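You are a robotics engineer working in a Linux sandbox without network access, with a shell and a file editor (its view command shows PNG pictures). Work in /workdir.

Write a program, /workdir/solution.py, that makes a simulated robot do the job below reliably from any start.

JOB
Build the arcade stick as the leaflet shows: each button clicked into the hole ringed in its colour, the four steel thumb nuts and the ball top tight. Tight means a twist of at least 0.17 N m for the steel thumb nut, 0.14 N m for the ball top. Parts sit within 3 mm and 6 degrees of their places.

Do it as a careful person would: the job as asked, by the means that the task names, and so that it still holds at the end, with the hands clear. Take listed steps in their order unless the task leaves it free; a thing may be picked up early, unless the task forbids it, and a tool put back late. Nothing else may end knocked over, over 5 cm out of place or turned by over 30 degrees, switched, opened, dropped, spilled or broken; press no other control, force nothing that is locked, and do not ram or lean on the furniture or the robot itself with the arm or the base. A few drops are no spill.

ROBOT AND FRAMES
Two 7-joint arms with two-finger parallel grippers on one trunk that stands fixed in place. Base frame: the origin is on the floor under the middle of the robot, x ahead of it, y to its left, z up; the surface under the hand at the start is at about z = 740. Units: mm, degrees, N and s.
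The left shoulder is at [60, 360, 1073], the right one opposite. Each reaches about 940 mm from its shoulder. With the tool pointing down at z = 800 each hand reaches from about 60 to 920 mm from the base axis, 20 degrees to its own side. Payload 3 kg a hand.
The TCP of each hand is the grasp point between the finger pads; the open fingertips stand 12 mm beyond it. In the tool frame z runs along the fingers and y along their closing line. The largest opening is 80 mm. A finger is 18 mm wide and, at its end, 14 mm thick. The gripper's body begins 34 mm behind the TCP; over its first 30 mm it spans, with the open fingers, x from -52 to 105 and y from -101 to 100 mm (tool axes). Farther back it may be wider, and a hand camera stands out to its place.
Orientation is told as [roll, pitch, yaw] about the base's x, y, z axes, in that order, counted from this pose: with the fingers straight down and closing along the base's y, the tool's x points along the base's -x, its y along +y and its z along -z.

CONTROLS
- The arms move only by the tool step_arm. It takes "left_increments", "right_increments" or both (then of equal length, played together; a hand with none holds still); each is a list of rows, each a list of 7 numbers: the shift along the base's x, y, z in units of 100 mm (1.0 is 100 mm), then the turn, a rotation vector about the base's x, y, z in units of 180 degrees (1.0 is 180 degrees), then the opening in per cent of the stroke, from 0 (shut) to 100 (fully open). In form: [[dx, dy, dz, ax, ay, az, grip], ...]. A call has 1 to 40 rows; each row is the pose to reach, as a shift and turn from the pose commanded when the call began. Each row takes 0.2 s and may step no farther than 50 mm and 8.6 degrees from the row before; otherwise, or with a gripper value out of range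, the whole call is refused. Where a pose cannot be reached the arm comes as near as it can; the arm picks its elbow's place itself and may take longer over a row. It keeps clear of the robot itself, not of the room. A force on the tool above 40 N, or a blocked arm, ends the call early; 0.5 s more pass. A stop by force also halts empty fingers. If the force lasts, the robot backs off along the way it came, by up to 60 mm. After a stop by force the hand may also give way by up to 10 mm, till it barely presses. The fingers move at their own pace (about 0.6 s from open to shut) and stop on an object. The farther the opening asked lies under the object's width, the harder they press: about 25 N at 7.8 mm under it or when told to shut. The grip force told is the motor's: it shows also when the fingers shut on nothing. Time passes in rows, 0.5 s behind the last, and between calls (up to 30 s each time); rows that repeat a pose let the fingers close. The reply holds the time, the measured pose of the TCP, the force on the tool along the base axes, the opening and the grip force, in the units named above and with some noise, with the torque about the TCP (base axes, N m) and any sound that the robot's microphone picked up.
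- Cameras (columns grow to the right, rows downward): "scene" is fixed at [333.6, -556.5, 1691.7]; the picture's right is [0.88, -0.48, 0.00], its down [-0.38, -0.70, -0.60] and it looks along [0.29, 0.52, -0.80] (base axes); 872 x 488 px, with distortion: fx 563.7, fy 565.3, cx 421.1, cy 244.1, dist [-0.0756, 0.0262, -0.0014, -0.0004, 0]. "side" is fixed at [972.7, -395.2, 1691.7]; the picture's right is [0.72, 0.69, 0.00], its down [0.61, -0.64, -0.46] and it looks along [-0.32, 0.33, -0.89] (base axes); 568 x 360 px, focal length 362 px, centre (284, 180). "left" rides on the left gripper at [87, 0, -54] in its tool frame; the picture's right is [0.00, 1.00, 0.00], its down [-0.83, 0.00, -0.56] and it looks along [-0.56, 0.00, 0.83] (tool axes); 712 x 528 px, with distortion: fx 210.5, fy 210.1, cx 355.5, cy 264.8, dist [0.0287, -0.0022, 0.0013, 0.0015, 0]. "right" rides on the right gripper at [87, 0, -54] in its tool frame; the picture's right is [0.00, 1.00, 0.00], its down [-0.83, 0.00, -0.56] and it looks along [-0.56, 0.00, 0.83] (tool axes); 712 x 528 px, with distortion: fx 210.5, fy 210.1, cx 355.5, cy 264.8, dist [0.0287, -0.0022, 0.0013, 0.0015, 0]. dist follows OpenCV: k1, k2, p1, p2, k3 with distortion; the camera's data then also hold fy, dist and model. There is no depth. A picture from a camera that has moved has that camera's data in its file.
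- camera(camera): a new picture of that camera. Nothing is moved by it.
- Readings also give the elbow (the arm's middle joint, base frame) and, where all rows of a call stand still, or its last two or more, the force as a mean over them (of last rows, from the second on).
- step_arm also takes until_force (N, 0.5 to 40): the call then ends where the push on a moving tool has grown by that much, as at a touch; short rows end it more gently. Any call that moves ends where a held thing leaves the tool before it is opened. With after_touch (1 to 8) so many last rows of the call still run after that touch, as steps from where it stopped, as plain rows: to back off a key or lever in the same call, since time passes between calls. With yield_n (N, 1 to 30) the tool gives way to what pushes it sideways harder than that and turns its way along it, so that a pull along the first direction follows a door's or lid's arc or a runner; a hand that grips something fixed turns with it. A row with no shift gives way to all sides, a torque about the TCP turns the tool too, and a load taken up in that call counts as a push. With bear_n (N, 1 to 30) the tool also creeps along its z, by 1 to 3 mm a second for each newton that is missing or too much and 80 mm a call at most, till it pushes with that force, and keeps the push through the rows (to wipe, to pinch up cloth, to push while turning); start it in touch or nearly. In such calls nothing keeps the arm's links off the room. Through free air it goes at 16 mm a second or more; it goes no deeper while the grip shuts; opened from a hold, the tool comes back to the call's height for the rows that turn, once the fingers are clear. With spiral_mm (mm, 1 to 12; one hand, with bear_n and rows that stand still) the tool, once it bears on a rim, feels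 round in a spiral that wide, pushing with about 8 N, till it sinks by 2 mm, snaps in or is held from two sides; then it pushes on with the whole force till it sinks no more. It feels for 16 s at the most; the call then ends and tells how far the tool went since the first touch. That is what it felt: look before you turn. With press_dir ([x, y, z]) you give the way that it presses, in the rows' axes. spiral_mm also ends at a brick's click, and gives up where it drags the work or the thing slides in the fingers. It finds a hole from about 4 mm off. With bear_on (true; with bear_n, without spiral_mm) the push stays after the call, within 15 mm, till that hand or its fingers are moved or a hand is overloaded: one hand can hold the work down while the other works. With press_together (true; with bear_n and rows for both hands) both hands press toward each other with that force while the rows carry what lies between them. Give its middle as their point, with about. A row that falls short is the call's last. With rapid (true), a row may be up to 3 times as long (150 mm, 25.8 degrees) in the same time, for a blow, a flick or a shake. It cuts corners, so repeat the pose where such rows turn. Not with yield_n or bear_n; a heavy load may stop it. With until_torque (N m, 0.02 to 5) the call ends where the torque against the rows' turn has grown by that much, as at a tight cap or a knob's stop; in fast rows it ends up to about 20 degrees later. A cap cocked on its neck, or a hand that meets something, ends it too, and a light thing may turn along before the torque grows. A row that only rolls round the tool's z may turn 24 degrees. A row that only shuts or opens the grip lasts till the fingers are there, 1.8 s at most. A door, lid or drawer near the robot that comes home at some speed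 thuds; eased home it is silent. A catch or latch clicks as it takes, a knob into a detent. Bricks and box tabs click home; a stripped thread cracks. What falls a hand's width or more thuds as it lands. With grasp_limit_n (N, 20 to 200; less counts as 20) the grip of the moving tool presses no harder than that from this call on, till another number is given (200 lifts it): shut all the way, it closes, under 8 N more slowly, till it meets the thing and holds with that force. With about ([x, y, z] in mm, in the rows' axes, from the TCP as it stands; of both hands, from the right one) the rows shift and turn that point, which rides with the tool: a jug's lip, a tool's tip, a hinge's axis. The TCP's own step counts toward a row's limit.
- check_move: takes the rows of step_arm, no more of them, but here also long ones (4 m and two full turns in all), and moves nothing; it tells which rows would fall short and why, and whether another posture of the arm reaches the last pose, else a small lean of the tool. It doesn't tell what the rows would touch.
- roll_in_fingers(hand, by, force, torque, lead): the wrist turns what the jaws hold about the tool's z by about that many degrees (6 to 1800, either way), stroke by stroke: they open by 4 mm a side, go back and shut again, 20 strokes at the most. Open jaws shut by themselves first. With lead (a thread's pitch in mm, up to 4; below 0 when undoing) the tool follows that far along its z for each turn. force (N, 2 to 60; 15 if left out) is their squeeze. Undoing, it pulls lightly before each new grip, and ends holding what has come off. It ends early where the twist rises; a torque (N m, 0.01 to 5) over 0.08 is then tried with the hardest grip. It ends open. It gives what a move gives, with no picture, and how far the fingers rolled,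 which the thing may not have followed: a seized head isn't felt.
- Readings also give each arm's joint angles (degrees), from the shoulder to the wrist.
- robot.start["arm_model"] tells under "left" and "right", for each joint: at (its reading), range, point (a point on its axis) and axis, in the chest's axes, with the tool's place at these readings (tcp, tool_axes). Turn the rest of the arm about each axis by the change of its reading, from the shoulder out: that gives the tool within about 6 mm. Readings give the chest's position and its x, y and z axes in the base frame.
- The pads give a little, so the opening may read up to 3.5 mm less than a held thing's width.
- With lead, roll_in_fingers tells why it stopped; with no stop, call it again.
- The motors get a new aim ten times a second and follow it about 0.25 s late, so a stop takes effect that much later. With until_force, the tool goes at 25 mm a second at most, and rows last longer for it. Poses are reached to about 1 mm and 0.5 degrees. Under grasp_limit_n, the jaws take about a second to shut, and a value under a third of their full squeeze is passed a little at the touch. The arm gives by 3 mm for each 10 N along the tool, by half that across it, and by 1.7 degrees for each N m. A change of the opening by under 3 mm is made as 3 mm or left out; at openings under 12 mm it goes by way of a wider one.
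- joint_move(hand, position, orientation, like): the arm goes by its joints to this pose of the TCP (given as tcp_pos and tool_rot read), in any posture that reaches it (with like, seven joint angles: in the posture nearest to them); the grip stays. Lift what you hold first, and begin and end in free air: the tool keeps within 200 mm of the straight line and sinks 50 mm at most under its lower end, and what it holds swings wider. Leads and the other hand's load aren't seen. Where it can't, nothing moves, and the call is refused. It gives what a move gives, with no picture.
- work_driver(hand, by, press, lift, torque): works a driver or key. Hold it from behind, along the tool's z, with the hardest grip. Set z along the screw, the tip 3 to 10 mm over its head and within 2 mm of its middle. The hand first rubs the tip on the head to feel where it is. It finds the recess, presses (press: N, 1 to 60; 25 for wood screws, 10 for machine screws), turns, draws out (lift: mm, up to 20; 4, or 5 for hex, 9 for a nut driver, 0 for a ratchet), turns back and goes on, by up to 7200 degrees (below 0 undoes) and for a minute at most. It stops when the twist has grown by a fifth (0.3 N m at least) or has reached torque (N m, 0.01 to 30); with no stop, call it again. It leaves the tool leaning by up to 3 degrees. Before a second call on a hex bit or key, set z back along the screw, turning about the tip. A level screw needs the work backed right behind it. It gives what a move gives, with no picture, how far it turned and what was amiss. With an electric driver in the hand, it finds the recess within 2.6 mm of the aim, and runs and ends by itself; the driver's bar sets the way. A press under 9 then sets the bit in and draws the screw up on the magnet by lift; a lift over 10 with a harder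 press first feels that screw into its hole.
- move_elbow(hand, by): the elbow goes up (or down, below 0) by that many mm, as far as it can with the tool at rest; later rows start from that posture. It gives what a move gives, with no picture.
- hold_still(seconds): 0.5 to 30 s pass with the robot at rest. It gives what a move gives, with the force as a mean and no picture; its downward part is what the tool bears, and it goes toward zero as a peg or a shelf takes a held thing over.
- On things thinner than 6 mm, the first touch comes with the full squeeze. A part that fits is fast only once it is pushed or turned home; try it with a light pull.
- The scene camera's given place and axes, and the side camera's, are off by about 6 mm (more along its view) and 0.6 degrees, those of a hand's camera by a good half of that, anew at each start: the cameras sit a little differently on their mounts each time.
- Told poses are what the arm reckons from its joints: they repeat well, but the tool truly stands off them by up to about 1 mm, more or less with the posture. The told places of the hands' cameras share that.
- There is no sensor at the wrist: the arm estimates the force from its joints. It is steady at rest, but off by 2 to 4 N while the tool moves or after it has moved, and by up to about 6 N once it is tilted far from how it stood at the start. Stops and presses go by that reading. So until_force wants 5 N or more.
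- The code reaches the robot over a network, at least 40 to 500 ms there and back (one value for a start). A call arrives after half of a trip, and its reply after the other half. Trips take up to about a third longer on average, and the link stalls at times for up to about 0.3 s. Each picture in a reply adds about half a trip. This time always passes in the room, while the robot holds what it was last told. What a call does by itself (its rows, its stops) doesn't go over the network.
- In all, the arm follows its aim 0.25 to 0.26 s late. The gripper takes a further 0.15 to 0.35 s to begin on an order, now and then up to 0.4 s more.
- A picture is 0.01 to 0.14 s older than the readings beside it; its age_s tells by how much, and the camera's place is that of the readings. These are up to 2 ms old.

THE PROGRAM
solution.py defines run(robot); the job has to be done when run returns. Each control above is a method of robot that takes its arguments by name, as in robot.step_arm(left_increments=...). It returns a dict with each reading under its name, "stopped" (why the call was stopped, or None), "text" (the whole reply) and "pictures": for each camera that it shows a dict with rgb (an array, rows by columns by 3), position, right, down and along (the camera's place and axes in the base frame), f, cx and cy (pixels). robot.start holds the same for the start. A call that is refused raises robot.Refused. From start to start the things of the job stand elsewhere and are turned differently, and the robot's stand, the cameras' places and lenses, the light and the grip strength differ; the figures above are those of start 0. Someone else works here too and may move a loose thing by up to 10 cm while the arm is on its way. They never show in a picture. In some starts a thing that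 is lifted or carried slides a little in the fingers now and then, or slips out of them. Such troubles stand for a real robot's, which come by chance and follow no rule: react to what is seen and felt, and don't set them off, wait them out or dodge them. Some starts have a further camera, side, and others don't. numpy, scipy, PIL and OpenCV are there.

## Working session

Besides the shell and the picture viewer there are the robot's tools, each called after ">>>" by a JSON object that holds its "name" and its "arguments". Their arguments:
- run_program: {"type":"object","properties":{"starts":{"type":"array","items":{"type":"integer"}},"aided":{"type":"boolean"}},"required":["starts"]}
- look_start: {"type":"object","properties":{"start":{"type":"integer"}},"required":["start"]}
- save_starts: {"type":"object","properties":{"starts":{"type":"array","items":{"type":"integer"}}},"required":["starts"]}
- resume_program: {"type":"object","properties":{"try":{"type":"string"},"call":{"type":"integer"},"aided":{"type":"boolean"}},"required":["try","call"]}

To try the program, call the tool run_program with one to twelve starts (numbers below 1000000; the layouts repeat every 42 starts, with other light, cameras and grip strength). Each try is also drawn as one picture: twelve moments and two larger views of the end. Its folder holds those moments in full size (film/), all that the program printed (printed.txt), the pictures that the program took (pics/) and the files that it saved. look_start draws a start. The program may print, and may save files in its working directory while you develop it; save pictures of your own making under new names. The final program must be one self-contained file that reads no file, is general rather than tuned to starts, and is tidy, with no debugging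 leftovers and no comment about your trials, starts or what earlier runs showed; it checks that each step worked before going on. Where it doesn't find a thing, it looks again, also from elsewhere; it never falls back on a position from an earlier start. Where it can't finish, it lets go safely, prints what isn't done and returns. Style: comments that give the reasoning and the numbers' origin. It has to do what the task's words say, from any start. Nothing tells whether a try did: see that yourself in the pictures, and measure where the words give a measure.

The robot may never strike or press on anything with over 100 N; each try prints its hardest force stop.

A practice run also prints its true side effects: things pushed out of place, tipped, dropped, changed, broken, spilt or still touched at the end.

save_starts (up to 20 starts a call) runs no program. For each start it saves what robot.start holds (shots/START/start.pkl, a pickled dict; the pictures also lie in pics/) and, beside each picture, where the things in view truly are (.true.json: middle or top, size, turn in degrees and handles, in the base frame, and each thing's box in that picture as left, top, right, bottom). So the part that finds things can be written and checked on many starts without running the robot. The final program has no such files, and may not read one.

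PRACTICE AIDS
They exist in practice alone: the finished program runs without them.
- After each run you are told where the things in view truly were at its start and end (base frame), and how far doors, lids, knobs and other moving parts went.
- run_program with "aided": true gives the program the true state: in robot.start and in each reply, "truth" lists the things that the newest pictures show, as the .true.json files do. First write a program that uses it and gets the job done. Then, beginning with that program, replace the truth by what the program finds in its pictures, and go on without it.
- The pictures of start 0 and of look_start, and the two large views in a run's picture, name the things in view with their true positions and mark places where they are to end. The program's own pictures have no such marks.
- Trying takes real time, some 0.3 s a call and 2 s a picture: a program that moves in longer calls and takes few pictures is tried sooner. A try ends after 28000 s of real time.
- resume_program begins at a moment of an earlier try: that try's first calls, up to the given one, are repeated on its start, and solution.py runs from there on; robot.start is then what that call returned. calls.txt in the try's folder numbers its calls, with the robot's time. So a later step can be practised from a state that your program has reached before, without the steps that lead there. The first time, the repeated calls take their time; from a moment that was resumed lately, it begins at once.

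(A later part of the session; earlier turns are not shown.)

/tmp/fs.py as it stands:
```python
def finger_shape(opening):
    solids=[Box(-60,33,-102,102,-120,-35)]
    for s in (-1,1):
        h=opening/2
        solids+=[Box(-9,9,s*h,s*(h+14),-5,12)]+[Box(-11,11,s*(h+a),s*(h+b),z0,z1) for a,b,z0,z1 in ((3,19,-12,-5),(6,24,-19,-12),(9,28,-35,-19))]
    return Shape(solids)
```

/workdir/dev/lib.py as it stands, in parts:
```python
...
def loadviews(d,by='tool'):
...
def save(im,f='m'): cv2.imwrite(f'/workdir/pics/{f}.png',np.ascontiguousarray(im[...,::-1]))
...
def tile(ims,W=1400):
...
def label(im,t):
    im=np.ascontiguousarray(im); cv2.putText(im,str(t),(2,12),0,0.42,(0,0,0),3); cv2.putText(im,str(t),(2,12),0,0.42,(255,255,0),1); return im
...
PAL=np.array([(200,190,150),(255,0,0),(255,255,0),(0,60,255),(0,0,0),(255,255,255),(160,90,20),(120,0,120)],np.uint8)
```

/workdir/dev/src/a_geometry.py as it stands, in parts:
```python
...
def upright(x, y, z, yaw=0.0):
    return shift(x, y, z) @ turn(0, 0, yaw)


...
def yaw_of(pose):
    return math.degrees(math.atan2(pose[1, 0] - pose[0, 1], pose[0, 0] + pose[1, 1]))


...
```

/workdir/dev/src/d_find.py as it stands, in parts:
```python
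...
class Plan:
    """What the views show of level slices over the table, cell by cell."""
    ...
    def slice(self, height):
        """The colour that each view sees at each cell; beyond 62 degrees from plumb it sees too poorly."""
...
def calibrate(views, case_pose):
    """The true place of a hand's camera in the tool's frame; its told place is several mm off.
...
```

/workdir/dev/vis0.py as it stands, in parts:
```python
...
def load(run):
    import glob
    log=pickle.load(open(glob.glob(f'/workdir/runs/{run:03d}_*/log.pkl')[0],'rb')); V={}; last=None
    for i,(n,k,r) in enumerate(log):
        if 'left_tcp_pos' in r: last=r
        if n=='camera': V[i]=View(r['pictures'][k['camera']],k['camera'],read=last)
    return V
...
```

```bash
cd /workdir/dev; cat src/c_vision.py src/d_find.py
```

```text
# ---------------------------------------------------------------- pictures

def camera_pose(picture):
    pose = shift(*picture["position"])
    pose[:3, :3] = Rotation.from_matrix(np.array([picture[k] for k in ("right", "down", "along")]).T).as_matrix()
    return pose


def tints(image):
    """Logarithms of red over green, of blue over green, and of green: shade changes only the last."""
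    logs = np.log(image + 4)
    return logs[..., 0] - logs[..., 1], logs[..., 2] - logs[..., 1], logs[..., 1]


class View:
    """One picture of a hand's camera, with the tool's pose and opening at that moment."""

    def __init__(self, picture, tool, mount, opening, table_tint=None):
        self.rgb, self.tool, self.opening = np.ascontiguousarray(picture["rgb"]), tool, opening
        self.focus = np.array([picture["f"], picture.get("fy", picture["f"])], float)
        self.centre = np.array([picture["cx"], picture["cy"]]) - 0.5    # told from the pixel's corner
        self.lens = np.array(picture.get("dist", np.zeros(5)), float)
        self.image = cv2.GaussianBlur(self.rgb.astype(np.float32), (0, 0), 0.6)
        self.fingers = finger_shape(opening)
        self.mount_at(mount)
        self.table_tint = self.commonest_tint() if table_tint is None else table_tint

    def mount_at(self, mount):
        self.camera = self.tool @ mount
        self.eye = self.camera[:3, 3]

    def from_tool(self):
        """The same picture with the tool's frame for a world, to fit what rides in the hand."""
        other = copy.copy(self)
        other.tool = np.eye(4)
        other.mount_at(inverse(self.tool) @ self.camera)
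        return other

    def project(self, points):
        local = (points - self.eye) @ self.camera[:3, :3]
        depth = np.maximum(local[..., 2], 1e-3)
        x, y = local[..., 0] / depth, local[..., 1] / depth
        k1, k2, p1, p2 = self.lens[:4]
        square = np.minimum(x * x + y * y, 9)       # beyond the picture the lens's model folds back
        radial = 1 + k1 * square + k2 * square ** 2
        return self.centre + self.focus * np.stack([x * radial + 2 * p1 * x * y + p2 * (square + 2 * x * x),
                                                    y * radial + 2 * p2 * x * y + p1 * (square + 2 * y * y)], -1)

    def rays(self, pixels):
        matrix = np.array([[self.focus[0], 0, self.centre[0]], [0, self.focus[1], self.centre[1]], [0, 0, 1]])
        flat = cv2.undistortPoints(np.asarray(pixels, float).reshape(-1, 1, 2), matrix, self.lens)[:, 0]
        return unit(np.hstack([flat, np.ones((len(flat), 1))])) @ self.camera[:3, :3].T

    def commonest_tint(self):
        """The tint that most of the table top straight under the camera has."""
        points = grid(np.arange(0, 200, 5.0), np.arange(-150, 150, 5.0), [TABLE_Z]) + [*self.eye[:2], 0]
        red, blue, _ = tints(self.sample(self.project(points[self.sees(points)])))
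        samples = np.stack([red, blue], 1)
        alike = np.abs(samples[:, None] - samples).max(2) < 0.02
        return np.median(samples[alike[alike.sum(1).argmax()]], axis=0)

    def colours(self):
        """Each pixel's kind of colour, judged against the table, which cancels light and cast."""
        red, blue, green = tints(cv2.GaussianBlur(self.image, (0, 0), 0.6))
        red, blue = red - self.table_tint[0], blue - self.table_tint[1]
        height, width = red.shape
        pixels = grid(np.arange(1.5, height, 4), np.arange(1.5, width, 4))[:, ::-1]
        covered = ~self.sees(self.eye + 1000 * self.rays(pixels), grow=1.5)
        covered = cv2.resize(covered.reshape(len(np.arange(1.5, height, 4)), -1).astype(np.uint8), (width, height))
        plain = (np.abs(red) < 0.03) & (np.abs(blue) < 0.03) & (covered == 0)
        light = green - np.percentile(green[plain] if plain.sum() > 2000 else green, 65)
        black = (light < -1.3) | ((light < -0.55) & (blue > 0.04))      # shadows keep the table's tint
        return np.select([covered > 0, red > 0.45, blue < -0.6, blue - red > 0.65, black,
                          blue > 0.04, (red > 0.08) & (blue < -0.1)],
                         [UNSEEN, RED, YELLOW, BLUE, DARK, PALE, WOOD], TABLE).astype(np.uint8)

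    def colours_at(self, points):
        height, width = self.colours.shape
        pixels = np.clip(self.project(points) + 0.5, 0, [width - 1, height - 1]).astype(int)
        return self.colours[pixels[..., 1], pixels[..., 0]]         # the picture's border is UNSEEN

    def inside(self, pixels, border):
        height, width = self.rgb.shape[:2]
        return ((pixels[..., 0] > border) & (pixels[..., 0] < width - 1 - border)
                & (pixels[..., 1] > border) & (pixels[..., 1] < height - 1 - border))

    def sees(self, points, others=(), grow=1.0):
        """Which points lie in the picture, hidden neither by the gripper nor by the other parts."""
        seen = self.inside(self.project(points), 6)
        for shape, pose in [(self.fingers, self.tool)] + [(part.shape, part.pose) for part in others]:
            back = inverse(pose)
            seen &= ~shape.hides(carry(back, points), carry(back, self.eye), grow if shape is self.fingers else -0.3)
        return seen

    def sample(self, pixels, image=None):
        image = self.image if image is None else image
        flat = pixels.reshape(len(pixels), -1, 2).astype(np.float32)
        values = cv2.remap(image, flat, None, cv2.INTER_LINEAR, borderMode=cv2.BORDER_REPLICATE)
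        return values.reshape(pixels.shape[:-1] + image.shape[2:])

    def normals(self, points, ways):
        """The pixels of a curve, and the directions across it in the picture."""
        pixels = self.project(points)
        along = unit(self.project(points + 0.05 * ways) - pixels)
        return pixels, np.stack([along[:, 1], -along[:, 0]], 1)

    def edge_offsets(self, pixels, normals, reach):
        """How far across the curve the clearest edge lies (pixels), and its contrast."""
        steps = np.arange(-reach - 0.75, reach + 0.76, 0.25)
        across = pixels[:, None] + steps[None, :, None] * normals[:, None]
        along = 0.8 * np.stack([-normals[:, 1], normals[:, 0]], 1)[:, None]
        profile = (self.sample(across - along) + self.sample(across) + self.sample(across + along)) / 3
        contrast, steps = np.linalg.norm(profile[:, 4:] - profile[:, :-4], axis=2), steps[2:-2]
        before, middle, after = contrast[:, :-2], contrast[:, 1:-1], contrast[:, 2:]
        # Of two edges the nearer one wins, unless the farther is much the clearer.
        merit = np.where((middle >= before) & (middle > after), middle, 0) / (1 + (steps[1:-1] / reach) ** 2)
        pick = np.arange(len(pixels)), merit.argmax(1)
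        bend = np.minimum(before[pick] - 2 * middle[pick] + after[pick], -1e-6)
        offsets = steps[1:-1][pick[1]] + 0.125 * (before[pick] - after[pick]) / bend
        return offsets, np.where(merit[pick] > 0, middle[pick], 0)


def visible_outline(shape, pose, view, others=(), grow=1.0):
    points, ways = shape.outline(carry(inverse(pose), view.eye))
    points, ways = carry(pose, points), ways @ pose[:3, :3].T
    seen = view.sees(points, others, grow)
    return points[seen], ways[seen]


def slide(shape, pose, views, reach, others=()):
    """Tries level shifts of a model up to reach (mm) and takes the one with most edges under it."""
    shifts = grid(span(-reach, reach, 1.2), span(-reach, reach, 1.2), [0.0])
    merit = -1e-3 * np.linalg.norm(shifts, axis=1)
    for view in views:
        points, ways = visible_outline(shape, pose, view, others)
        if len(points):
            normals, pixels = view.normals(points, ways)[1], view.project(points + shifts[:, None])
            contrast = np.linalg.norm(view.sample(pixels + 0.7 * normals) - view.sample(pixels - 0.7 * normals), axis=2)
            merit += (contrast / (contrast + 20)).sum(1)
    return shift(*shifts[merit.argmax()]) @ pose


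EDGE_CONTRAST = 5.0     # grey levels a pixel; the grain stays under half of it


def fit(shape, pose, views, spread, reach=4.0, others=(), grow=1.0):
    """Moves a model onto the edges in the views; gives its pose and the share of edges found.

    spread: how far it may be off in x, y, z and about x, y, z (base axes). reach: in pixels.
    """
    spread = np.maximum(np.array(spread, float), 1e-4) * [1, 1, 1, *[math.pi / 180] * 3]
    moved, found = np.zeros(6), 0.0
    for width in np.geomspace(reach, 1.5, 6):
        slopes, offsets, weights = [], [], []
        for view in views:
            model = shape(view) if callable(shape) else shape
            points, ways = visible_outline(model, pose, view, others, grow)
            if len(points) == 0:
                continue
            pixels, normals = view.normals(points, ways)
            offset, contrast = view.edge_offsets(pixels, normals, width)
            per_mm = np.stack([((view.project(points + 0.1 * axis) - pixels) * normals).sum(1) / 0.1
                               for axis in np.eye(3)], 1)
            slopes.append(np.hstack([per_mm, np.cross(points - pose[:3, 3], per_mm)]))
            offsets.append(offset)
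            weights.append(np.where(contrast > EDGE_CONTRAST, contrast / (contrast + 15), 0))
        if not slopes:
            return pose, 0.0
        slopes, offsets, weights = map(np.concatenate, (slopes, offsets, weights))
        step, scale = np.zeros(6), max(0.35, width / 4)
        for _ in range(8):      # least squares, with Cauchy's weights against wrong edges
            trust = weights / (1 + ((offsets - slopes @ step) / scale) ** 2) / (2 * scale) ** 2
            step = np.linalg.solve(slopes.T @ (trust[:, None] * slopes) + np.diag(spread ** -2),
                                   slopes.T @ (trust * offsets) - moved / spread ** 2)
        moved += step
        pose = shift(*pose[:3, 3] + step[:3]) @ turn(*np.degrees(step[3:])) @ shift(*-pose[:3, 3]) @ pose
        found = float(np.mean((weights > 0) & (np.abs(offsets - slopes @ step) < 0.8)))
    return pose, found


# ---------------------------------------------------------------- finding things

CELL = 2.0
MAP_X, MAP_Y = np.arange(200, 1080, CELL), np.arange(-660, 660, CELL)


class Plan:
    """What the views show of level slices over the table, cell by cell."""

    def __init__(self, views):
        self.views, self.slices = views, {}

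    def slice(self, height):
        """The colour that each view sees at each cell; beyond 62 degrees from plumb it sees too poorly."""
        if height not in self.slices:
            layers = np.full((len(self.views), len(MAP_X), len(MAP_Y)), UNSEEN, np.uint8)
            cells = grid(MAP_X, MAP_Y, [TABLE_Z + height])
            for layer, view in zip(layers, self.views):
                near = np.linalg.norm(cells[:, :2] - view.eye[:2], axis=1) < 1.9 * (view.eye[2] - TABLE_Z - height)
                layer.ravel()[near] = view.colours_at(cells[near])
            self.slices[height] = layers
        return self.slices[height]

    def share(self, colours, heights):
        """Per cell, the share of sightings with one of these colours; a body fills all its heights."""
        shares = []
        for height in heights:
            layers = self.slice(height)
            shares.append(np.isin(layers, colours).sum(0) / np.maximum((layers != UNSEEN).sum(0), 1))
        return np.min(shares, axis=0).astype(np.float32)


def spots(share, ground, length, width, count):
    """The places and yaws at which a rectangle (with no width: a disc) is filled in the map
    share, and has the map ground around it."""
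    rim = float(np.clip(0.25 * length, 6, 14))
    half = int((math.hypot(length, width or 0) / 2 + 1.5 * rim) / CELL)
    x, y = np.meshgrid(*[np.arange(-half, half + 1) * CELL] * 2, indexing="ij")
    best, best_yaw = np.full(share.shape, -1, np.float32), np.zeros(share.shape, np.float32)
    for yaw in np.arange(0, 180, min(15.0, 900 / length)) if width else [0.0]:
        cos, sin = math.cos(math.radians(yaw)), math.sin(math.radians(yaw))
        beyond = (np.maximum(np.abs(x * cos + y * sin) - length / 2, np.abs(y * cos - x * sin) - width / 2)
                  if width else np.hypot(x, y) - length / 2)
        inner, outer = beyond < 0, (beyond > CELL) & (beyond < rim)
        match = cv2.filter2D(share, -1, inner / inner.sum()) * (0.1 + cv2.filter2D(ground, -1, outer / outer.sum()))
        best_yaw[match > best] = yaw
        best = np.maximum(best, match)
    found = []
    while len(found) < count and best.max() > 0.15:
        i, j = np.unravel_index(best.argmax(), best.shape)
        found.append((MAP_X[i], MAP_Y[j], float(best_yaw[i, j])))
        cv2.circle(best, (int(j), int(i)), int(0.6 * max(width or length, 22) / CELL), -1.0, -1)
    return found


def body_points(part):
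    """Points whose hull is the part's coloured body."""
    length, width = part.kind.size
    if width:
        return carry(part.pose, grid([-length / 2, 0, length / 2], [-width / 2, 0, width / 2], part.kind.levels))
    return carry(part.pose, part.shape.cloud)


def best_views(views, part, others=()):
    """Up to three views that see the most of a part from nearest by."""
    points = body_points(part)
    points, ranked = points[::1 + len(points) // 40], []
    for view in views:
        seen = view.sees(points, others).mean()
        if seen > 0.4:
            ranked.append(((np.linalg.norm(view.eye - part.pose[:3, 3]) + gap(view.camera, part.pose)) / seen, view))
    ranked.sort(key=lambda pair: pair[0])
    return [view for cost, view in ranked[:3] if cost < 2 * ranked[0][0]]


def colour_match(part, view):
    """How well the part's colour fills its outline in a view and ends there, from 0 to 1."""
    pixels = np.clip(view.project(body_points(part)), -2000, 2000)
    outside = np.ones(view.colours.shape, np.uint8)
    cv2.fillConvexPoly(outside, cv2.convexHull(np.round(16 * pixels).astype(np.int32)), 0, shift=4)
    body = view.colours[(cv2.dilate(outside, np.ones((3, 3))) == 0) & (view.colours != UNSEEN)]
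    away = cv2.distanceTransform(outside, cv2.DIST_L2, 3)
    around = view.colours[(away > 2) & (away < 5) & (view.colours != UNSEEN)]
    if len(body) < 12 or len(around) < 12:
        return 0.0
    main = part.kind.colours[0]
    filled = min(np.isin(body, part.kind.colours).mean(), 2.5 * np.mean(body == main))
    return float(filled * (1 - 0.6 * np.mean(around == main)))


def board_way_round(pose, views):
    """The board or its half turn, whichever has the white connector where the views show it."""
    def merit(candidate):
        connector = carry(candidate, grid(span(-20, 8, 4), [-12.5], [10.7]))
        bare = carry(candidate, grid(span(-20, 4, 4), [12.5], [1.7]))
        return sum(np.isin(view.colours_at(connector), (PALE, TABLE)).mean()
                   + np.isin(view.colours_at(bare), (BLUE, DARK)).mean() for view in views)
    return max((pose, pose @ turn(0, 0, 180)), key=merit)


def examine(kind, pose, views, reach=6.0, others=()):
    """Fits a kind of part near a pose, and scores how much it looks like one."""
    views = best_views(views, Part(kind, pose), others)
    if not views:
        return Part(kind, pose, 0.0)
    tilts = kind in (BOARD, WASHER) and len(views) > 1      # these two may lie askew on the tray
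    spread = (reach, reach, 8, 15, 15) if tilts else (reach, reach, 0.5, 0.1, 0.1)
    spread += (8 if kind.size[1] else 0,)
    pose = slide(kind.shape, pose, views, reach, others)
    if kind.size[1] or tilts:
        pose, _ = fit(kind.shape, pose, views, spread, 8, others)
    if kind is BOARD:
        pose = board_way_round(pose, views)
    part = Part(kind, fit(kind.shape, pose, views, spread, 3, others)[0])
    # The arm's own errors keep the views from agreeing to a pixel, so each is scored with some slack.
    edges = [fit(kind.shape, part.pose, [view], (0.7, 0.7, 0.7, 0.3, 0.3, 0.3), 2, others)[1] for view in views]
    colours = [colour_match(part, view) for view in views]
    part.score = float(np.median(edges) * np.median(colours))
    part.why = np.median(edges), np.median(colours)
    return part


def guesses(kind, plan, extra):
    """Poses at which the plan has the colours and size of this kind of part."""
    for foot in kind.feet:
        levels = [foot + level for level in kind.levels]
        nearby = cv2.blur(plan.share(kind.colours[:1], levels[-1:]), (int(kind.size[0] / 8),) * 2)
        share = np.minimum(plan.share(kind.colours, levels), 3 * nearby)
        ground = np.max([plan.share((TABLE, WOOD)[:1 if kind is TRAY else 2], [level]) for level in levels], axis=0)
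        for x, y, yaw in spots(share, ground, *kind.size, kind.count + extra):
            pose = upright(x, y, TABLE_Z + foot, yaw)
            if kind is BOARD:
                yield from (pose @ turn(0, slope, 0) for slope in (0, -18, 18))
            else:
                yield pose
                if kind in (CASE, PANEL):
                    yield pose @ turn(0, 0, 180)


def overlaps(part, other):
    """Whether two findings claim the same place. Only the tray carries things; the board may cover the washer."""
    if TRAY in (part.kind, other.kind) or {part.kind, other.kind} == {BOARD, WASHER}:
        return False
    for inner, outer in ((part, other), (other, part)):
        x, y, _ = np.abs(carry(inverse(outer.pose), inner.pose[:3, 3]))
        length, width = outer.kind.size
        if (x < length / 2 and y < width / 2) if width else math.hypot(x, y) < length / 2 + 3:
            return True
    return False


GOOD_SCORE = 0.4


def find_parts(views, kinds, known=()):
    """The best findings of these kinds, no more than the kit has, clear of the known parts."""
    plan, parts = Plan(views), list(known)
    find_parts.all = []
    for group in ([CASE], [PANEL], KINDS[2:]):      # the two big ones first: they hide others
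        screens = [part for part in parts if part.kind in (CASE, PANEL)]
        findings = [examine(kind, pose, views, 4 + kind.size[0] / 25, screens)
                    for kind in group if kind in kinds for pose in guesses(kind, plan, 1 if kind.size[1] else 4)
                    if not any(overlaps(Part(kind, pose), other) for other in parts)]
        find_parts.all += findings
        for part in sorted(findings, key=lambda part: -part.score):
            room = sum(other.kind is part.kind for other in parts) < part.kind.count
            if room and part.score > GOOD_SCORE and not any(overlaps(part, other) for other in parts):
                parts.append(part)
    return parts[len(known):]


def calibrate(views, case_pose):
    """The true place of a hand's camera in the tool's frame; its told place is several mm off.

    The finger pads give its place. The case gives its turn, since the case lies level and
    has to turn up at one spot from wherever it is seen.
    """
    mount = inverse(views[0].tool) @ views[0].camera
    for reach, swing in ((10, 1), (3, 0), (3, 0)):
        pads, _ = fit(pad_shape, np.eye(4), [view.from_tool() for view in views], (6, 6, 6, 0, 0, swing), reach, grow=-9)
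        mount, tilts, places, levers = inverse(pads) @ mount, [], [], []
        for view in views:
            view.mount_at(mount)
            if gap(view.camera, case_pose) < 260:
                pose = slide(CASE.shape, case_pose, [view], 8)
                pose, found = fit(CASE.shape, pose, [view], (5, 5, 5, 1, 1, 3), 6)
                if found > 0.8:
                    tilts.append(np.degrees(np.cross(pose[:3, 2], UP)) @ view.tool[:3, :3])
                    places.append(pose[:2, 3])
                    levers.append(np.cross(UP, pose[:3, 3] - view.tool[:3, 3])[:2])
        if tilts:
            places, levers = places - np.mean(places, axis=0), levers - np.mean(levers, axis=0)
            swing = np.sum(places * levers) / (np.sum(levers ** 2) + 90 ** 2)     # weighed against the pads' word
            mount = turn(*np.mean(tilts, axis=0) + [0, 0, math.degrees(swing)]) @ mount
    for view in views:
        view.mount_at(mount)
    calibrate.tilts = tilts, places
    return mount
```

```bash
cd /workdir/dev; cat lib.py t_find.py base1.py; cat ../solution.py | head -120
```

```text
"""dev helper: executes the source modules in one namespace"""
import glob,pickle,sys,time,json
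for _f in sorted(glob.glob('/workdir/dev/src/*.py')): exec(compile(open(_f).read(),_f,'exec'))
if 'finger_shape' not in globals(): exec(open('/tmp/fs.py').read())
np.set_printoptions(precision=2,suppress=True,linewidth=200)
def told_tool(r,h):
    T=shift(*r[h+'_tcp_pos']); T[:3,:3]=Rotation.from_euler('xyz',r[h+'_tool_rot'],degrees=True).as_matrix()@np.diag([-1.,1,-1]); return T
def loadviews(d,by='tool'):
    log=pickle.load(open(d+'/log.pkl','rb')); V=[]; st=log[0][2]; tint={}
    M={h:inverse(told_tool(st,h))@camera_pose(st['pictures'][h]) for h in ('left','right')}
    for i,(n,k,r) in enumerate(log):
        if 'left_tcp_pos' in r: last=r
        if n=='camera':
            h=k['camera']; pic=r['pictures'][h]
            v=View(pic,told_tool(last,h) if by=='tool' else camera_pose(pic)@inverse(M[h]),M[h],last[h+'_grip_width'],tint.get(h)); tint[h]=v.table_tint; v.hand=h; v.pic=pic; v.call=i; V.append(v)
    return V,M
def save(im,f='m'): cv2.imwrite(f'/workdir/pics/{f}.png',np.ascontiguousarray(im[...,::-1]))
def draw(v,P,k=3,pad=15,col=(0,255,255),g=0.7,box=None,r=0.8):
    uv=v.project(P)
    x0,y0,x1,y1=box or (max(0,int(uv[:,0].min())-pad),max(0,int(uv[:,1].min())-pad),min(712,int(uv[:,0].max())+pad),min(528,int(uv[:,1].max())+pad))
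    im=cv2.resize((255*(v.rgb[y0:y1,x0:x1]/255.)**g).astype(np.uint8),None,fx=k,fy=k,interpolation=cv2.INTER_CUBIC)
    for u in uv-(x0,y0): cv2.circle(im,tuple(int(a) for a in np.clip((u*k+(k-1)/2)*16,-1e5,1e5)),int(16*r),col,-1,cv2.LINE_AA,4)
    return np.ascontiguousarray(im[::-1,::-1])
def tile(ims,W=1400):
    rows=[[]];x=0
    for im in ims:
        im=im[:,:W]
        if x+im.shape[1]>W: rows.append([]);x=0
        rows[-1].append(im);x+=im.shape[1]+2
    out=[]
    for r in rows:
        H=max(i.shape[0] for i in r); o=np.zeros((H+2,W,3),np.uint8);x=0
        for i in r: o[:i.shape[0],x:x+i.shape[1]]=i; x+=i.shape[1]+2
        out.append(o)
    return np.vstack(out)
def label(im,t):
    im=np.ascontiguousarray(im); cv2.putText(im,str(t),(2,12),0,0.42,(0,0,0),3); cv2.putText(im,str(t),(2,12),0,0.42,(255,255,0),1); return im
def truth(s):
    out={}
    for f in sorted(glob.glob(f'/workdir/shots/{s%42}/pics/*.true.json')):
        for t in json.load(open(f))['things']: out[(t['name'],tuple(t['centre']))]=t
    return list(out.values())
def pp(T): return f'({T[0,3]:.1f},{T[1,3]:.1f},{T[2,3]:.1f}) yaw {yaw_of(T):.1f} tilt {tilt_of(T):.1f}'
PAL=np.array([(200,190,150),(255,0,0),(255,255,0),(0,60,255),(0,0,0),(255,255,255),(160,90,20),(120,0,120)],np.uint8)
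import sys; sys.path.insert(0,'/workdir/dev')
from lib import *
MM=pickle.load(open('/tmp/mount2.pkl','rb')); ims=[]
C=pickle.load(open('/tmp/case.pkl','rb'))
for s in map(int,sys.argv[1:]):
    V,M=loadviews(f'/workdir/runs/025_start{s}','cam')
    for h in ('right','left'):
        m=calibrate([v for v in V if v.hand==h],upright(*C[s][:2,3],740,yaw_of(C[s]))); E=MM['cam',s,h]@inverse(m)
    V=V[:6]+V[7:8]+V[10:14]
    t=time.time(); parts=find_parts(V,KINDS); print('start',s,round(time.time()-t,1),'s',end='')
    tr=truth(s)
    for k in KINDS:
        ps=[p for p in parts if p.kind is k]; rej=sorted([p for p in find_parts.all if p.kind is k and not any(gap(p.pose,q.pose)<12 for q in ps)],key=lambda p:-p.score)
        def err(p):
            d=[np.linalg.norm(carry(p.pose,[0,0,6 if k is BOARD else 0])[:2]-t['centre'][:2]) for t in tr]; return f'e{min(d):.1f}' if min(d)<12 else ''
        f=lambda p:f'{100*p.why[0]:.0f}*{100*p.why[1]:.0f}'
        print('',k.name[:6],'MISSING'*(len(ps)<k.count),*[f'{f(p)}{err(p)}' for p in ps],'|',*[f'{f(p)}' for p in rej[:1]],end=';')
    print()
import math, time, pickle
import numpy as np, cv2
from scipy.spatial.transform import Rotation as Rot
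np.set_printoptions(precision=2,suppress=True,linewidth=200)
R0=np.diag([-1.,1,-1])
def rv(v): return Rot.from_rotvec(v,degrees=True).as_matrix()
def rz(a): return rv([0,0,a])
def rpy(r,p,y): return Rot.from_euler('xyz',[r,p,y],degrees=True).as_matrix()@R0
def trot(yaw,lean=(0,0)): return rv([lean[0],lean[1],0])@rz(yaw)@R0
def split(R):
    u=-R[:,2]; ax=np.cross([0,0,1],u); s=np.linalg.norm(ax)
    lean=ax/s*math.degrees(math.atan2(s,u[2])) if s>1e-9 else np.zeros(3)
    M=rv(-lean)@R@R0
    return math.degrees(math.atan2(M[1,0],M[0,0])),lean[:2]
def pitch(yaw,a):
    "lean about the closing line; a>0 points the camera more steeply down"
    return (rz(yaw)@np.array([0,a,0.]))[:2]
SH={'left':np.array([60,360,1073.]),'right':np.array([60,-360,1073.])}
class Log:
    def __init__(s,robot):
        s.r=robot; s.start=robot.start; s.log=[('start',{},robot.start)]; s.Refused=robot.Refused
    def __getattr__(s,n):
        f=getattr(s.r,n)
        def g(**k):
            r=f(**k); s.log.append((n,k,r)); return r
        return g
    def save(s): pickle.dump(s.log,open('log.pkl','wb'))
class Arm:
    def __init__(s,robot,h):
        s.r=robot; s.h=h; s.last=robot.start; s.sync(); s.grip=s.last[h+'_grip_width']; s.v=True
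    def get(s,k): return np.array(s.last[s.h+'_'+k],float)
    def meas(s):
        p=s.get('tcp_pos'); yaw,lean=split(rpy(*s.get('tool_rot')))
        d=p-SH[s.h]; az=math.degrees(math.atan2(d[1],d[0])); j=s.get('joint angles')[6]
        est=az+(j if s.h=='left' else -j)
        return p,yaw+360*round((est-yaw)/360),lean
    def sync(s): s.p,s.yaw,s.lean=s.meas()
    @property
    def R(s): return trot(s.yaw,s.lean)
    def go(s,p=None,yaw=None,lean=None,g=None,step=45,ang=8,hold=0,**kw):
        p=s.p if p is None else np.array(p,float); yaw=s.yaw if yaw is None else yaw
        lean=s.lean if lean is None else np.array(lean,float); g=s.grip if g is None else g
        if abs(yaw-s.yaw)>170:
            s.go((p+s.p)/2,(yaw+s.yaw)/2,(lean+s.lean)/2,g,step,ang)
        n=max(1,int(math.ceil(max(np.linalg.norm(p-s.p)/step,math.hypot(yaw-s.yaw,np.linalg.norm(lean-s.lean))/ang))))
        rows=[]
        for k in range(1,n+1):
            t=k/n; R=trot(s.yaw+t*(yaw-s.yaw),s.lean+t*(lean-s.lean))
            rows.append([float(x) for x in list((p-s.p)*t/100)+list(Rot.from_matrix(R@s.R.T).as_rotvec()/math.pi)+[min(100,max(0,g/0.8))]])
        rows+=[rows[-1]]*hold
        s.last=s.r.step_arm(**{s.h+'_increments':rows},**kw); s.grip=g
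        m=s.meas()
        if s.last['stopped'] or np.linalg.norm(m[0]-p)>4 or abs(m[1]-yaw)>3 or 'bear_n' in kw: s.sync()
        else: s.p,s.yaw,s.lean=p,yaw,lean
        s.rep(f'go {p} {yaw:.1f}')
        return s.last
    def rep(s,tag=''):
        m=s.meas()
        extra=[l for l in s.last['text'].split('\n') if not l.startswith(('left_','right_','time_s','chest','stops so far','left joints','right joints'))]
        if s.v: print(len(s.r.log)-1,s.h[0],tag,'->',m[0],round(m[1],1),m[2],'F',s.get('contact_force'),'M',s.get('moment'),'w',s.get('grip_width'),s.get('finger_force'),'t',s.last['time_s'],*extra)
    def by(s,d,**kw): return s.go(s.p+np.array(d,float),**kw)
    def call(s,name,**kw):
        s.last=getattr(s.r,name)(**kw); s.rep(name); return s.last
    def pic(s,c=None):
        r=s.r.camera(camera=c or s.h); print(len(s.r.log)-1,'pic'); return r['pictures'][c or s.h]
import sys; sys.path.insert(0,'/workdir/dev')
from vis0 import *
FIX={'left':np.load('/workdir/dev/fix0L.npy'),'right':np.load('/workdir/dev/fix0R.npy')}
def look(a): return View(a.pic(),a.h,FIX[a.h],a.last)
def fit6(v,PT,R,c,free='XYZuvw',ws=(5,4,3,2,1.5,1.2),mask=False):
    def model(g,v):
        Q=rv([g['u'],g['v'],g['w']])@R; return PT[0]@Q.T+c+[g['X'],g['Y'],g['Z']],PT[1]@Q.T
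    g=pfit([v],model,dict(X=0,Y=0,Z=0,u=0,v=0,w=0),free,ws,mask=mask)
    return rv([g['u'],g['v'],g['w']])@R, c+np.array([g['X'],g['Y'],g['Z']])
BOARD=cat(rect(-40,40,-18,18,0,3,16)+[circ((-33,0,0),1.9,12),circ((33,0,0),2.9,12)])
HOLES=[(-18,8),(-18,-30),(20,20),(20,-18),(58,20),(58,-18),(96,14),(96,-24)]
PANEL=cat([circ((x,y,0),18) for x,y in HOLES]+[circ((x,y,0),11.8) for x,y in ((-8,58),(26,58),(-76,-4))]+[circ((x,y,0),3.5,12) for x in (-112,112) for y in (-67,67)]+rect(-142,142,-80,80,0,8,20))
CR=rz(-90.08); CP=np.array([644.6,49.85,739.6])
def yawof(R): return math.degrees(math.atan2(R[1,0],R[0,0]))
def run(robot):
    robot=Log(robot)
    L=Arm(robot,'left'); R=Arm(robot,'right'); L.v=R.v=False
    def pic(a): robot.camera(camera=a.h)
    L.go([420,480,1080],0)
    for p,g in (((400,-330),12),((400,-60),46),((600,-100),79),((600,-380),79),((770,-380),79),((740,-130),79)):
        R.go([*p,920],0,g=g); pic(R)
    for y in (-90,0,90,180):
        R.go([620,20,870],y,g=46); pic(R)
    R.go([600,-100,950],90); R.go([400,-420,1050],0)
    for p,g in (((430,330),12),((430,80),46),((720,130),79),((660,360),79)):
        L.go([*p,920],0,g=g); pic(L)
    for y in (90,0,-90,-180):
        L.go([620,300,870],y,g=46); pic(L)
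    robot.save()
```

View /workdir/start0/pics/000_scene.png

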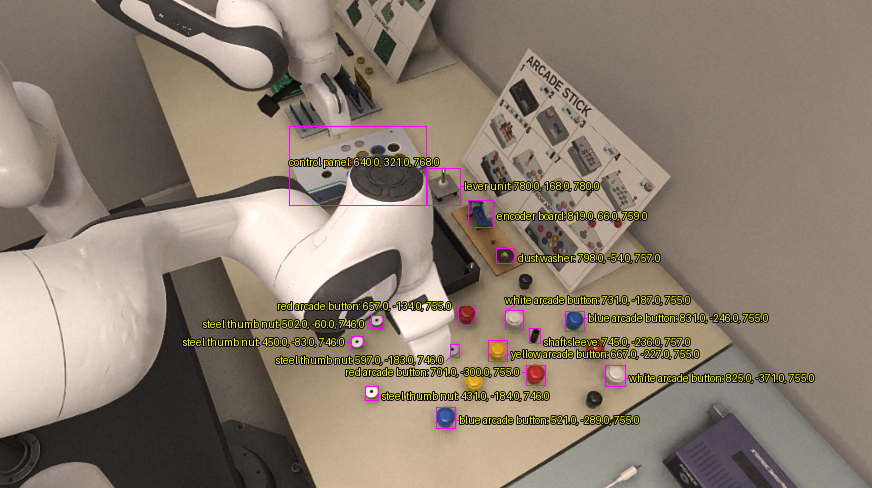

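```bash
cd /workdir; ls runs pics | head -80; cat dev/view.py; cat dev/hdr.py; cat shots/0/pics/000_scene.true.json | head -c 5000
```

```text
pics:
m.png
m2.png

runs:
004_start0
005_start0
006_start0
007_start0
008_start0
009_start0
010_start0
011_start0
012_start0
013_start0
014_start0
015_start0
016_start0
017_start0
018_start0
019_start1
019_start2
019_start3
019_start4
019_start5
019_start6
020_start0
021_start0
022_start0
023_start0
024_start0
025_start10
025_start12
025_start13
025_start4
025_start41
025_start5
025_start7
025_start9
import cv2,sys,numpy as np
def show(files,out,scale=1,rot=True,cols=2,crop=None):
    ims=[]
    for f in files:
        im=cv2.imread(f)
        if crop: im=im[crop[1]:crop[3],crop[0]:crop[2]]
        if rot: im=im[::-1,::-1]
        im=cv2.resize(im,None,fx=scale,fy=scale,interpolation=cv2.INTER_CUBIC if scale>1 else cv2.INTER_AREA)
        cv2.putText(im,f.split('/')[-1],(3,14),0,0.5,(0,255,255),1)
        ims.append(im)
    H=max(i.shape[0] for i in ims);W=max(i.shape[1] for i in ims)
    ims=[cv2.copyMakeBorder(i,0,H-i.shape[0],0,W-i.shape[1],cv2.BORDER_CONSTANT) for i in ims]
    cols=min(cols,len(ims))
    while len(ims)%cols: ims.append(np.zeros_like(ims[0]))
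    cv2.imwrite(out,np.vstack([np.hstack(ims[i:i+cols]) for i in range(0,len(ims),cols)]))
if __name__=='__main__':
    import argparse
    a=argparse.ArgumentParser();a.add_argument('f',nargs='+');a.add_argument('-s',type=float,default=1);a.add_argument('-r',action='store_true');a.add_argument('-c',type=int,default=2);a.add_argument('-o',default='/workdir/pics/m.png');a.add_argument('-k',type=int,nargs=4)
    a=a.parse_args();show(a.f,a.o,a.s,a.r,a.c,a.k)
import sys; sys.path.insert(0,'/workdir/dev')
from vis0 import *
FIX={'left':np.load('/workdir/dev/fix0L.npy'),'right':np.load('/workdir/dev/fix0R.npy')}
def look(a): return View(a.pic(),a.h,FIX[a.h],a.last)
def fit6(v,PT,R,c,free='XYZuvw',ws=(5,4,3,2,1.5,1.2),mask=False):
    def model(g,v):
        Q=rv([g['u'],g['v'],g['w']])@R; return PT[0]@Q.T+c+[g['X'],g['Y'],g['Z']],PT[1]@Q.T
    g=pfit([v],model,dict(X=0,Y=0,Z=0,u=0,v=0,w=0),free,ws,mask=mask)
    return rv([g['u'],g['v'],g['w']])@R, c+np.array([g['X'],g['Y'],g['Z']])
BOARD=cat(rect(-40,40,-18,18,0,3,16)+[circ((-33,0,0),1.9,12),circ((33,0,0),2.9,12)])
HOLES=[(-18,8),(-18,-30),(20,20),(20,-18),(58,20),(58,-18),(96,14),(96,-24)]
PANEL=cat([circ((x,y,0),18) for x,y in HOLES]+[circ((x,y,0),11.8) for x,y in ((-8,58),(26,58),(-76,-4))]+[circ((x,y,0),3.5,12) for x in (-112,112) for y in (-67,67)]+rect(-142,142,-80,80,0,8,20))
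CR=rz(-90.08); CP=np.array([644.6,49.85,739.6])
def yawof(R): return math.degrees(math.atan2(R[1,0],R[0,0]))
{"time_s": 0.0, "things": [{"name": "lever unit", "centre": [780.0, 168.0, 780.0], "size": [56.0, 56.0, 81.0], "yaw": -93.0, "tilt": 0, "foot_top_z": [740.0, 821.0], "box": [427, 168, 460, 205]}, {"name": "encoder board", "centre": [819.0, 66.0, 759.0], "size": [80.0, 36.0, 12.0], "yaw": 74.0, "tilt": 21, "foot_top_z": [744.0, 775.0], "box": [468, 200, 493, 227]}, {"name": "shaft sleeve", "centre": [745.0, -236.0, 757.0], "size": [14.0, 14.0, 35.0], "yaw": 2.0, "tilt": 0, "foot_top_z": [740.0, 775.0], "box": [529, 328, 540, 343]}, {"name": "dust washer", "centre": [798.0, -54.0, 757.0], "size": [38.0, 38.0, 2.0], "yaw": -91.0, "tilt": 0, "foot_top_z": [756.0, 758.0], "box": [496, 248, 514, 263]}, {"name": "control panel", "centre": [640.0, 321.0, 768.0], "size": [284.0, 160.0, 4.0], "yaw": -5.0, "tilt": 0, "foot_top_z": [766.0, 770.0], "box": [289, 126, 426, 205]}, {"name": "steel thumb nut", "centre": [597.0, -183.0, 746.0], "size": [22.0, 22.0, 13.0], "yaw": 176.0, "tilt": 0, "foot_top_z": [740.0, 753.0], "box": [450, 344, 459, 357]}, {"name": "steel thumb nut", "centre": [502.0, -60.0, 746.0], "size": [22.0, 22.0, 13.0], "yaw": 147.0, "tilt": 0, "foot_top_z": [740.0, 753.0], "box": [371, 315, 383, 328]}, {"name": "steel thumb nut", "centre": [431.0, -184.0, 746.0], "size": [22.0, 22.0, 13.0], "yaw": 165.0, "tilt": 0, "foot_top_z": [740.0, 753.0], "box": [365, 386, 378, 400]}, {"name": "steel thumb nut", "centre": [450.0, -83.0, 746.0], "size": [22.0, 22.0, 13.0], "yaw": -133.0, "tilt": 0, "foot_top_z": [740.0, 753.0], "box": [351, 336, 363, 349]}, {"name": "red arcade button", "centre": [701.0, -300.0, 755.0], "size": [33.0, 33.0, 30.0], "yaw": 42.0, "tilt": 0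, "foot_top_z": [740.0, 770.0], "box": [526, 365, 545, 385]}, {"name": "yellow arcade button", "centre": [667.0, -227.0, 755.0], "size": [33.0, 33.0, 30.0], "yaw": -96.0, "tilt": 0, "foot_top_z": [740.0, 770.0], "box": [488, 340, 507, 361]}, {"name": "blue arcade button", "centre": [831.0, -246.0, 755.0], "size": [33.0, 33.0, 30.0], "yaw": 111.0, "tilt": 0, "foot_top_z": [740.0, 770.0], "box": [565, 311, 584, 331]}, {"name": "white arcade button", "centre": [825.0, -371.0, 755.0], "size": [33.0, 33.0, 30.0], "yaw": 86.0, "tilt": 0, "foot_top_z": [740.0, 770.0], "box": [605, 365, 625, 386]}, {"name": "blue arcade button", "centre": [521.0, -289.0, 755.0], "size": [33.0, 33.0, 30.0], "yaw": 172.0, "tilt": 0, "foot_top_z": [740.0, 770.0], "box": [436, 407, 455, 428]}, {"name": "white arcade button", "centre": [731.0, -187.0, 755.0], "size": [33.0, 33.0, 30.0], "yaw": 168.0, "tilt": 0, "foot_top_z": [740.0, 770.0], "box": [505, 310, 523, 329]}, {"name": "red arcade button", "centre": [657.0, -134.0, 755.0], "size": [33.0, 33.0, 30.0], "yaw": -95.0, "tilt": 0, "foot_top_z": [740.0, 770.0], "box": [458, 305, 475, 325]}]}
```

```bash
cd /workdir/dev; cat > t_plan.py <<'E'
import sys; sys.path.insert(0,'/workdir/dev')
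from lib import *
C=pickle.load(open('/tmp/case.pkl','rb')); ims=[]
for s in map(int,sys.argv[1:]):
    V,M=loadviews(f'/workdir/runs/025_start{s}','cam')
    for h in ('right','left'):
        m=calibrate([v for v in V if v.hand==h],upright(*C[s][:2,3],740,yaw_of(C[s])))
    V=V[:6]+V[7:8]+V[10:14]
    P=Plan(V); L=P.slice(0)
    cnt=np.stack([(L==k).sum(0) for k in range(7)]); im=PAL[np.where(cnt.max(0)>0,cnt.argmax(0),7)]
    ims.append(label(im[::-1,::-1].copy(),s))
save(tile(ims,1330))
E
python3 t_plan.py 4 7 10 13
```

```text
(no output)
```

View /workdir/pics/m.png

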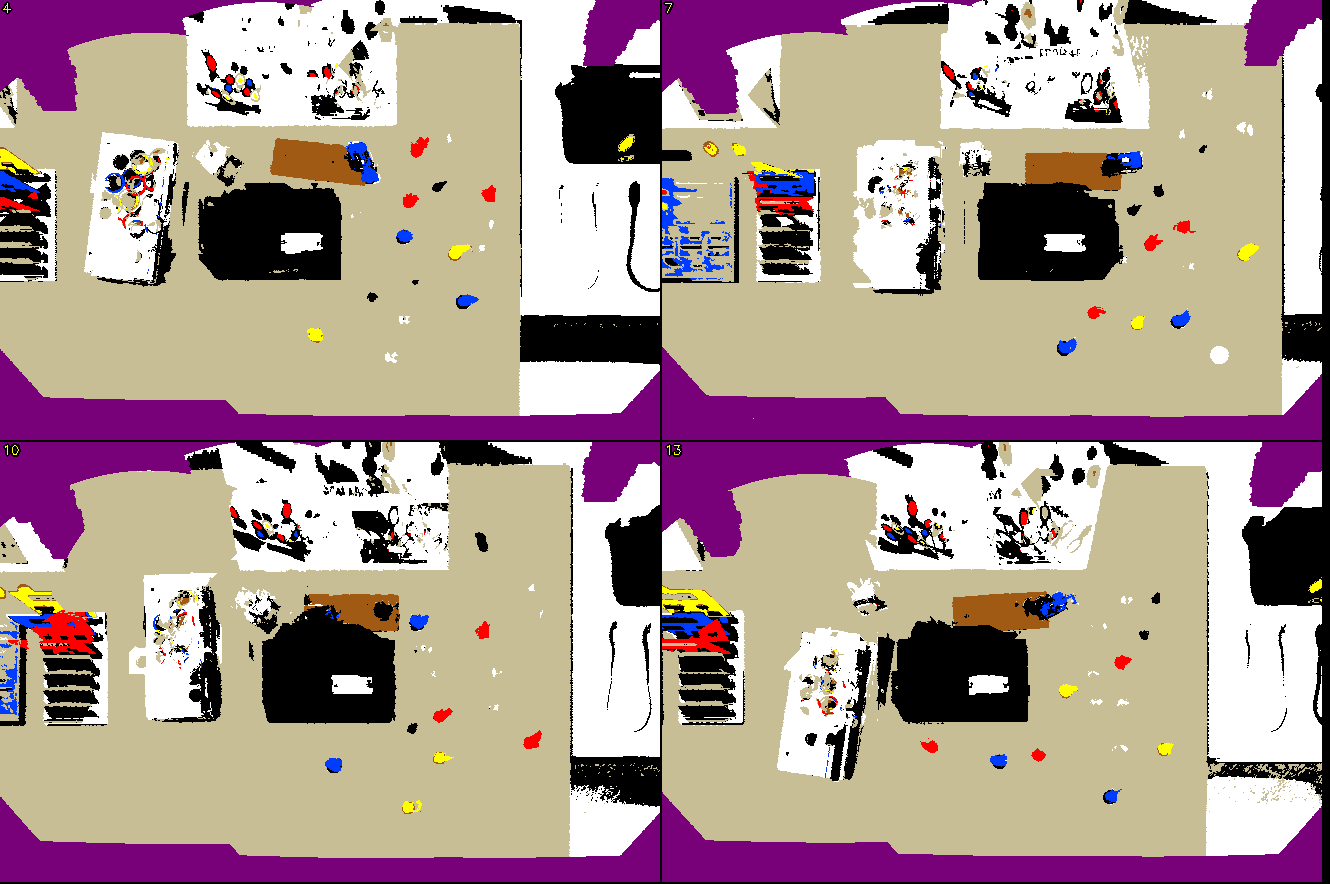

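```bash
cd /workdir/runs; ls 013_start0 024_start0; sed -n 1,200p 013_start0/calls.txt | cut -c1-170 | sed -n '1,110p'
```

```text
013_start0:
calls.txt
film
film.png
log.pkl
pics
printed.txt
solution.py

024_start0:
calls.txt
film
film.png
log.pkl
pics
printed.txt
solution.py
1 1.7 s step_arm
2 4.4 s step_arm
3 4.7 s camera
4 6.3 s step_arm
5 8.0 s step_arm
6 8.4 s camera
7 11.0 s step_arm
8 11.3 s camera
9 13.1 s step_arm
10 13.4 s camera
11 16.9 s step_arm
12 19.2 s step_arm
13 20.8 s step_arm
14 21.2 s camera
15 23.6 s step_arm
16 24.9 s step_arm
17 26.6 s step_arm
18 26.9 s camera
19 29.6 s step_arm
20 31.3 s step_arm
21 31.7 s camera
22 34.1 s step_arm
23 34.4 s camera
24 36.0 s step_arm
25 37.8 s hold_still
26 38.2 s camera
27 40.0 s step_arm
28 41.4 s step_arm
29 41.8 s camera
30 43.8 s step_arm
31 44.1 s camera
32 46.0 s step_arm
33 47.3 s step_arm
34 50.5 s step_arm
35 52.3 s step_arm
36 52.6 s camera
37 54.0 s step_arm
38 55.5 s step_arm
39 56.6 s step_arm
40 58.9 s step_arm
41 59.3 s camera
42 61.2 s step_arm
43 61.6 s camera
44 63.0 s step_arm
45 66.4 s step_arm
46 69.7 s step_arm
47 71.5 s step_arm
48 71.9 s camera
49 73.8 s step_arm
50 74.2 s camera
51 76.3 s step_arm
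52 77.5 s step_arm
53 77.9 s camera
54 81.3 s step_arm
55 85.7 s step_arm
56 86.1 s camera
57 87.5 s step_arm
58 89.1 s step_arm
59 89.6 s camera
60 92.0 s step_arm
61 93.8 s hold_still
62 96.3 s step_arm
63 98.1 s hold_still
64 98.5 s camera
65 99.7 s step_arm
66 104.0 s step_arm
67 104.3 s camera
68 105.8 s step_arm
69 106.1 s camera
70 108.4 s step_arm
71 108.7 s camera
72 111.0 s step_arm
73 113.1 s step_arm
74 114.7 s step_arm
75 115.0 s camera
76 116.5 s step_arm
77 120.1 s step_arm
78 123.8 s step_arm
79 127.4 s step_arm
80 128.9 s step_arm
81 130.2 s step_arm
82 131.6 s step_arm
83 132.7 s step_arm
84 134.9 s step_arm
85 136.1 s step_arm
86 136.5 s camera
87 137.9 s step_arm
88 138.2 s camera
89 139.7 s step_arm
90 140.1 s camera
91 141.6 s step_arm
92 142.0 s camera
93 201.4 s roll_in_fingers
94 201.8 s camera
95 271.9 s roll_in_fingers
96 272.2 s camera
97 332.9 s roll_in_fingers
98 333.2 s camera
99 333.8 s camera
```

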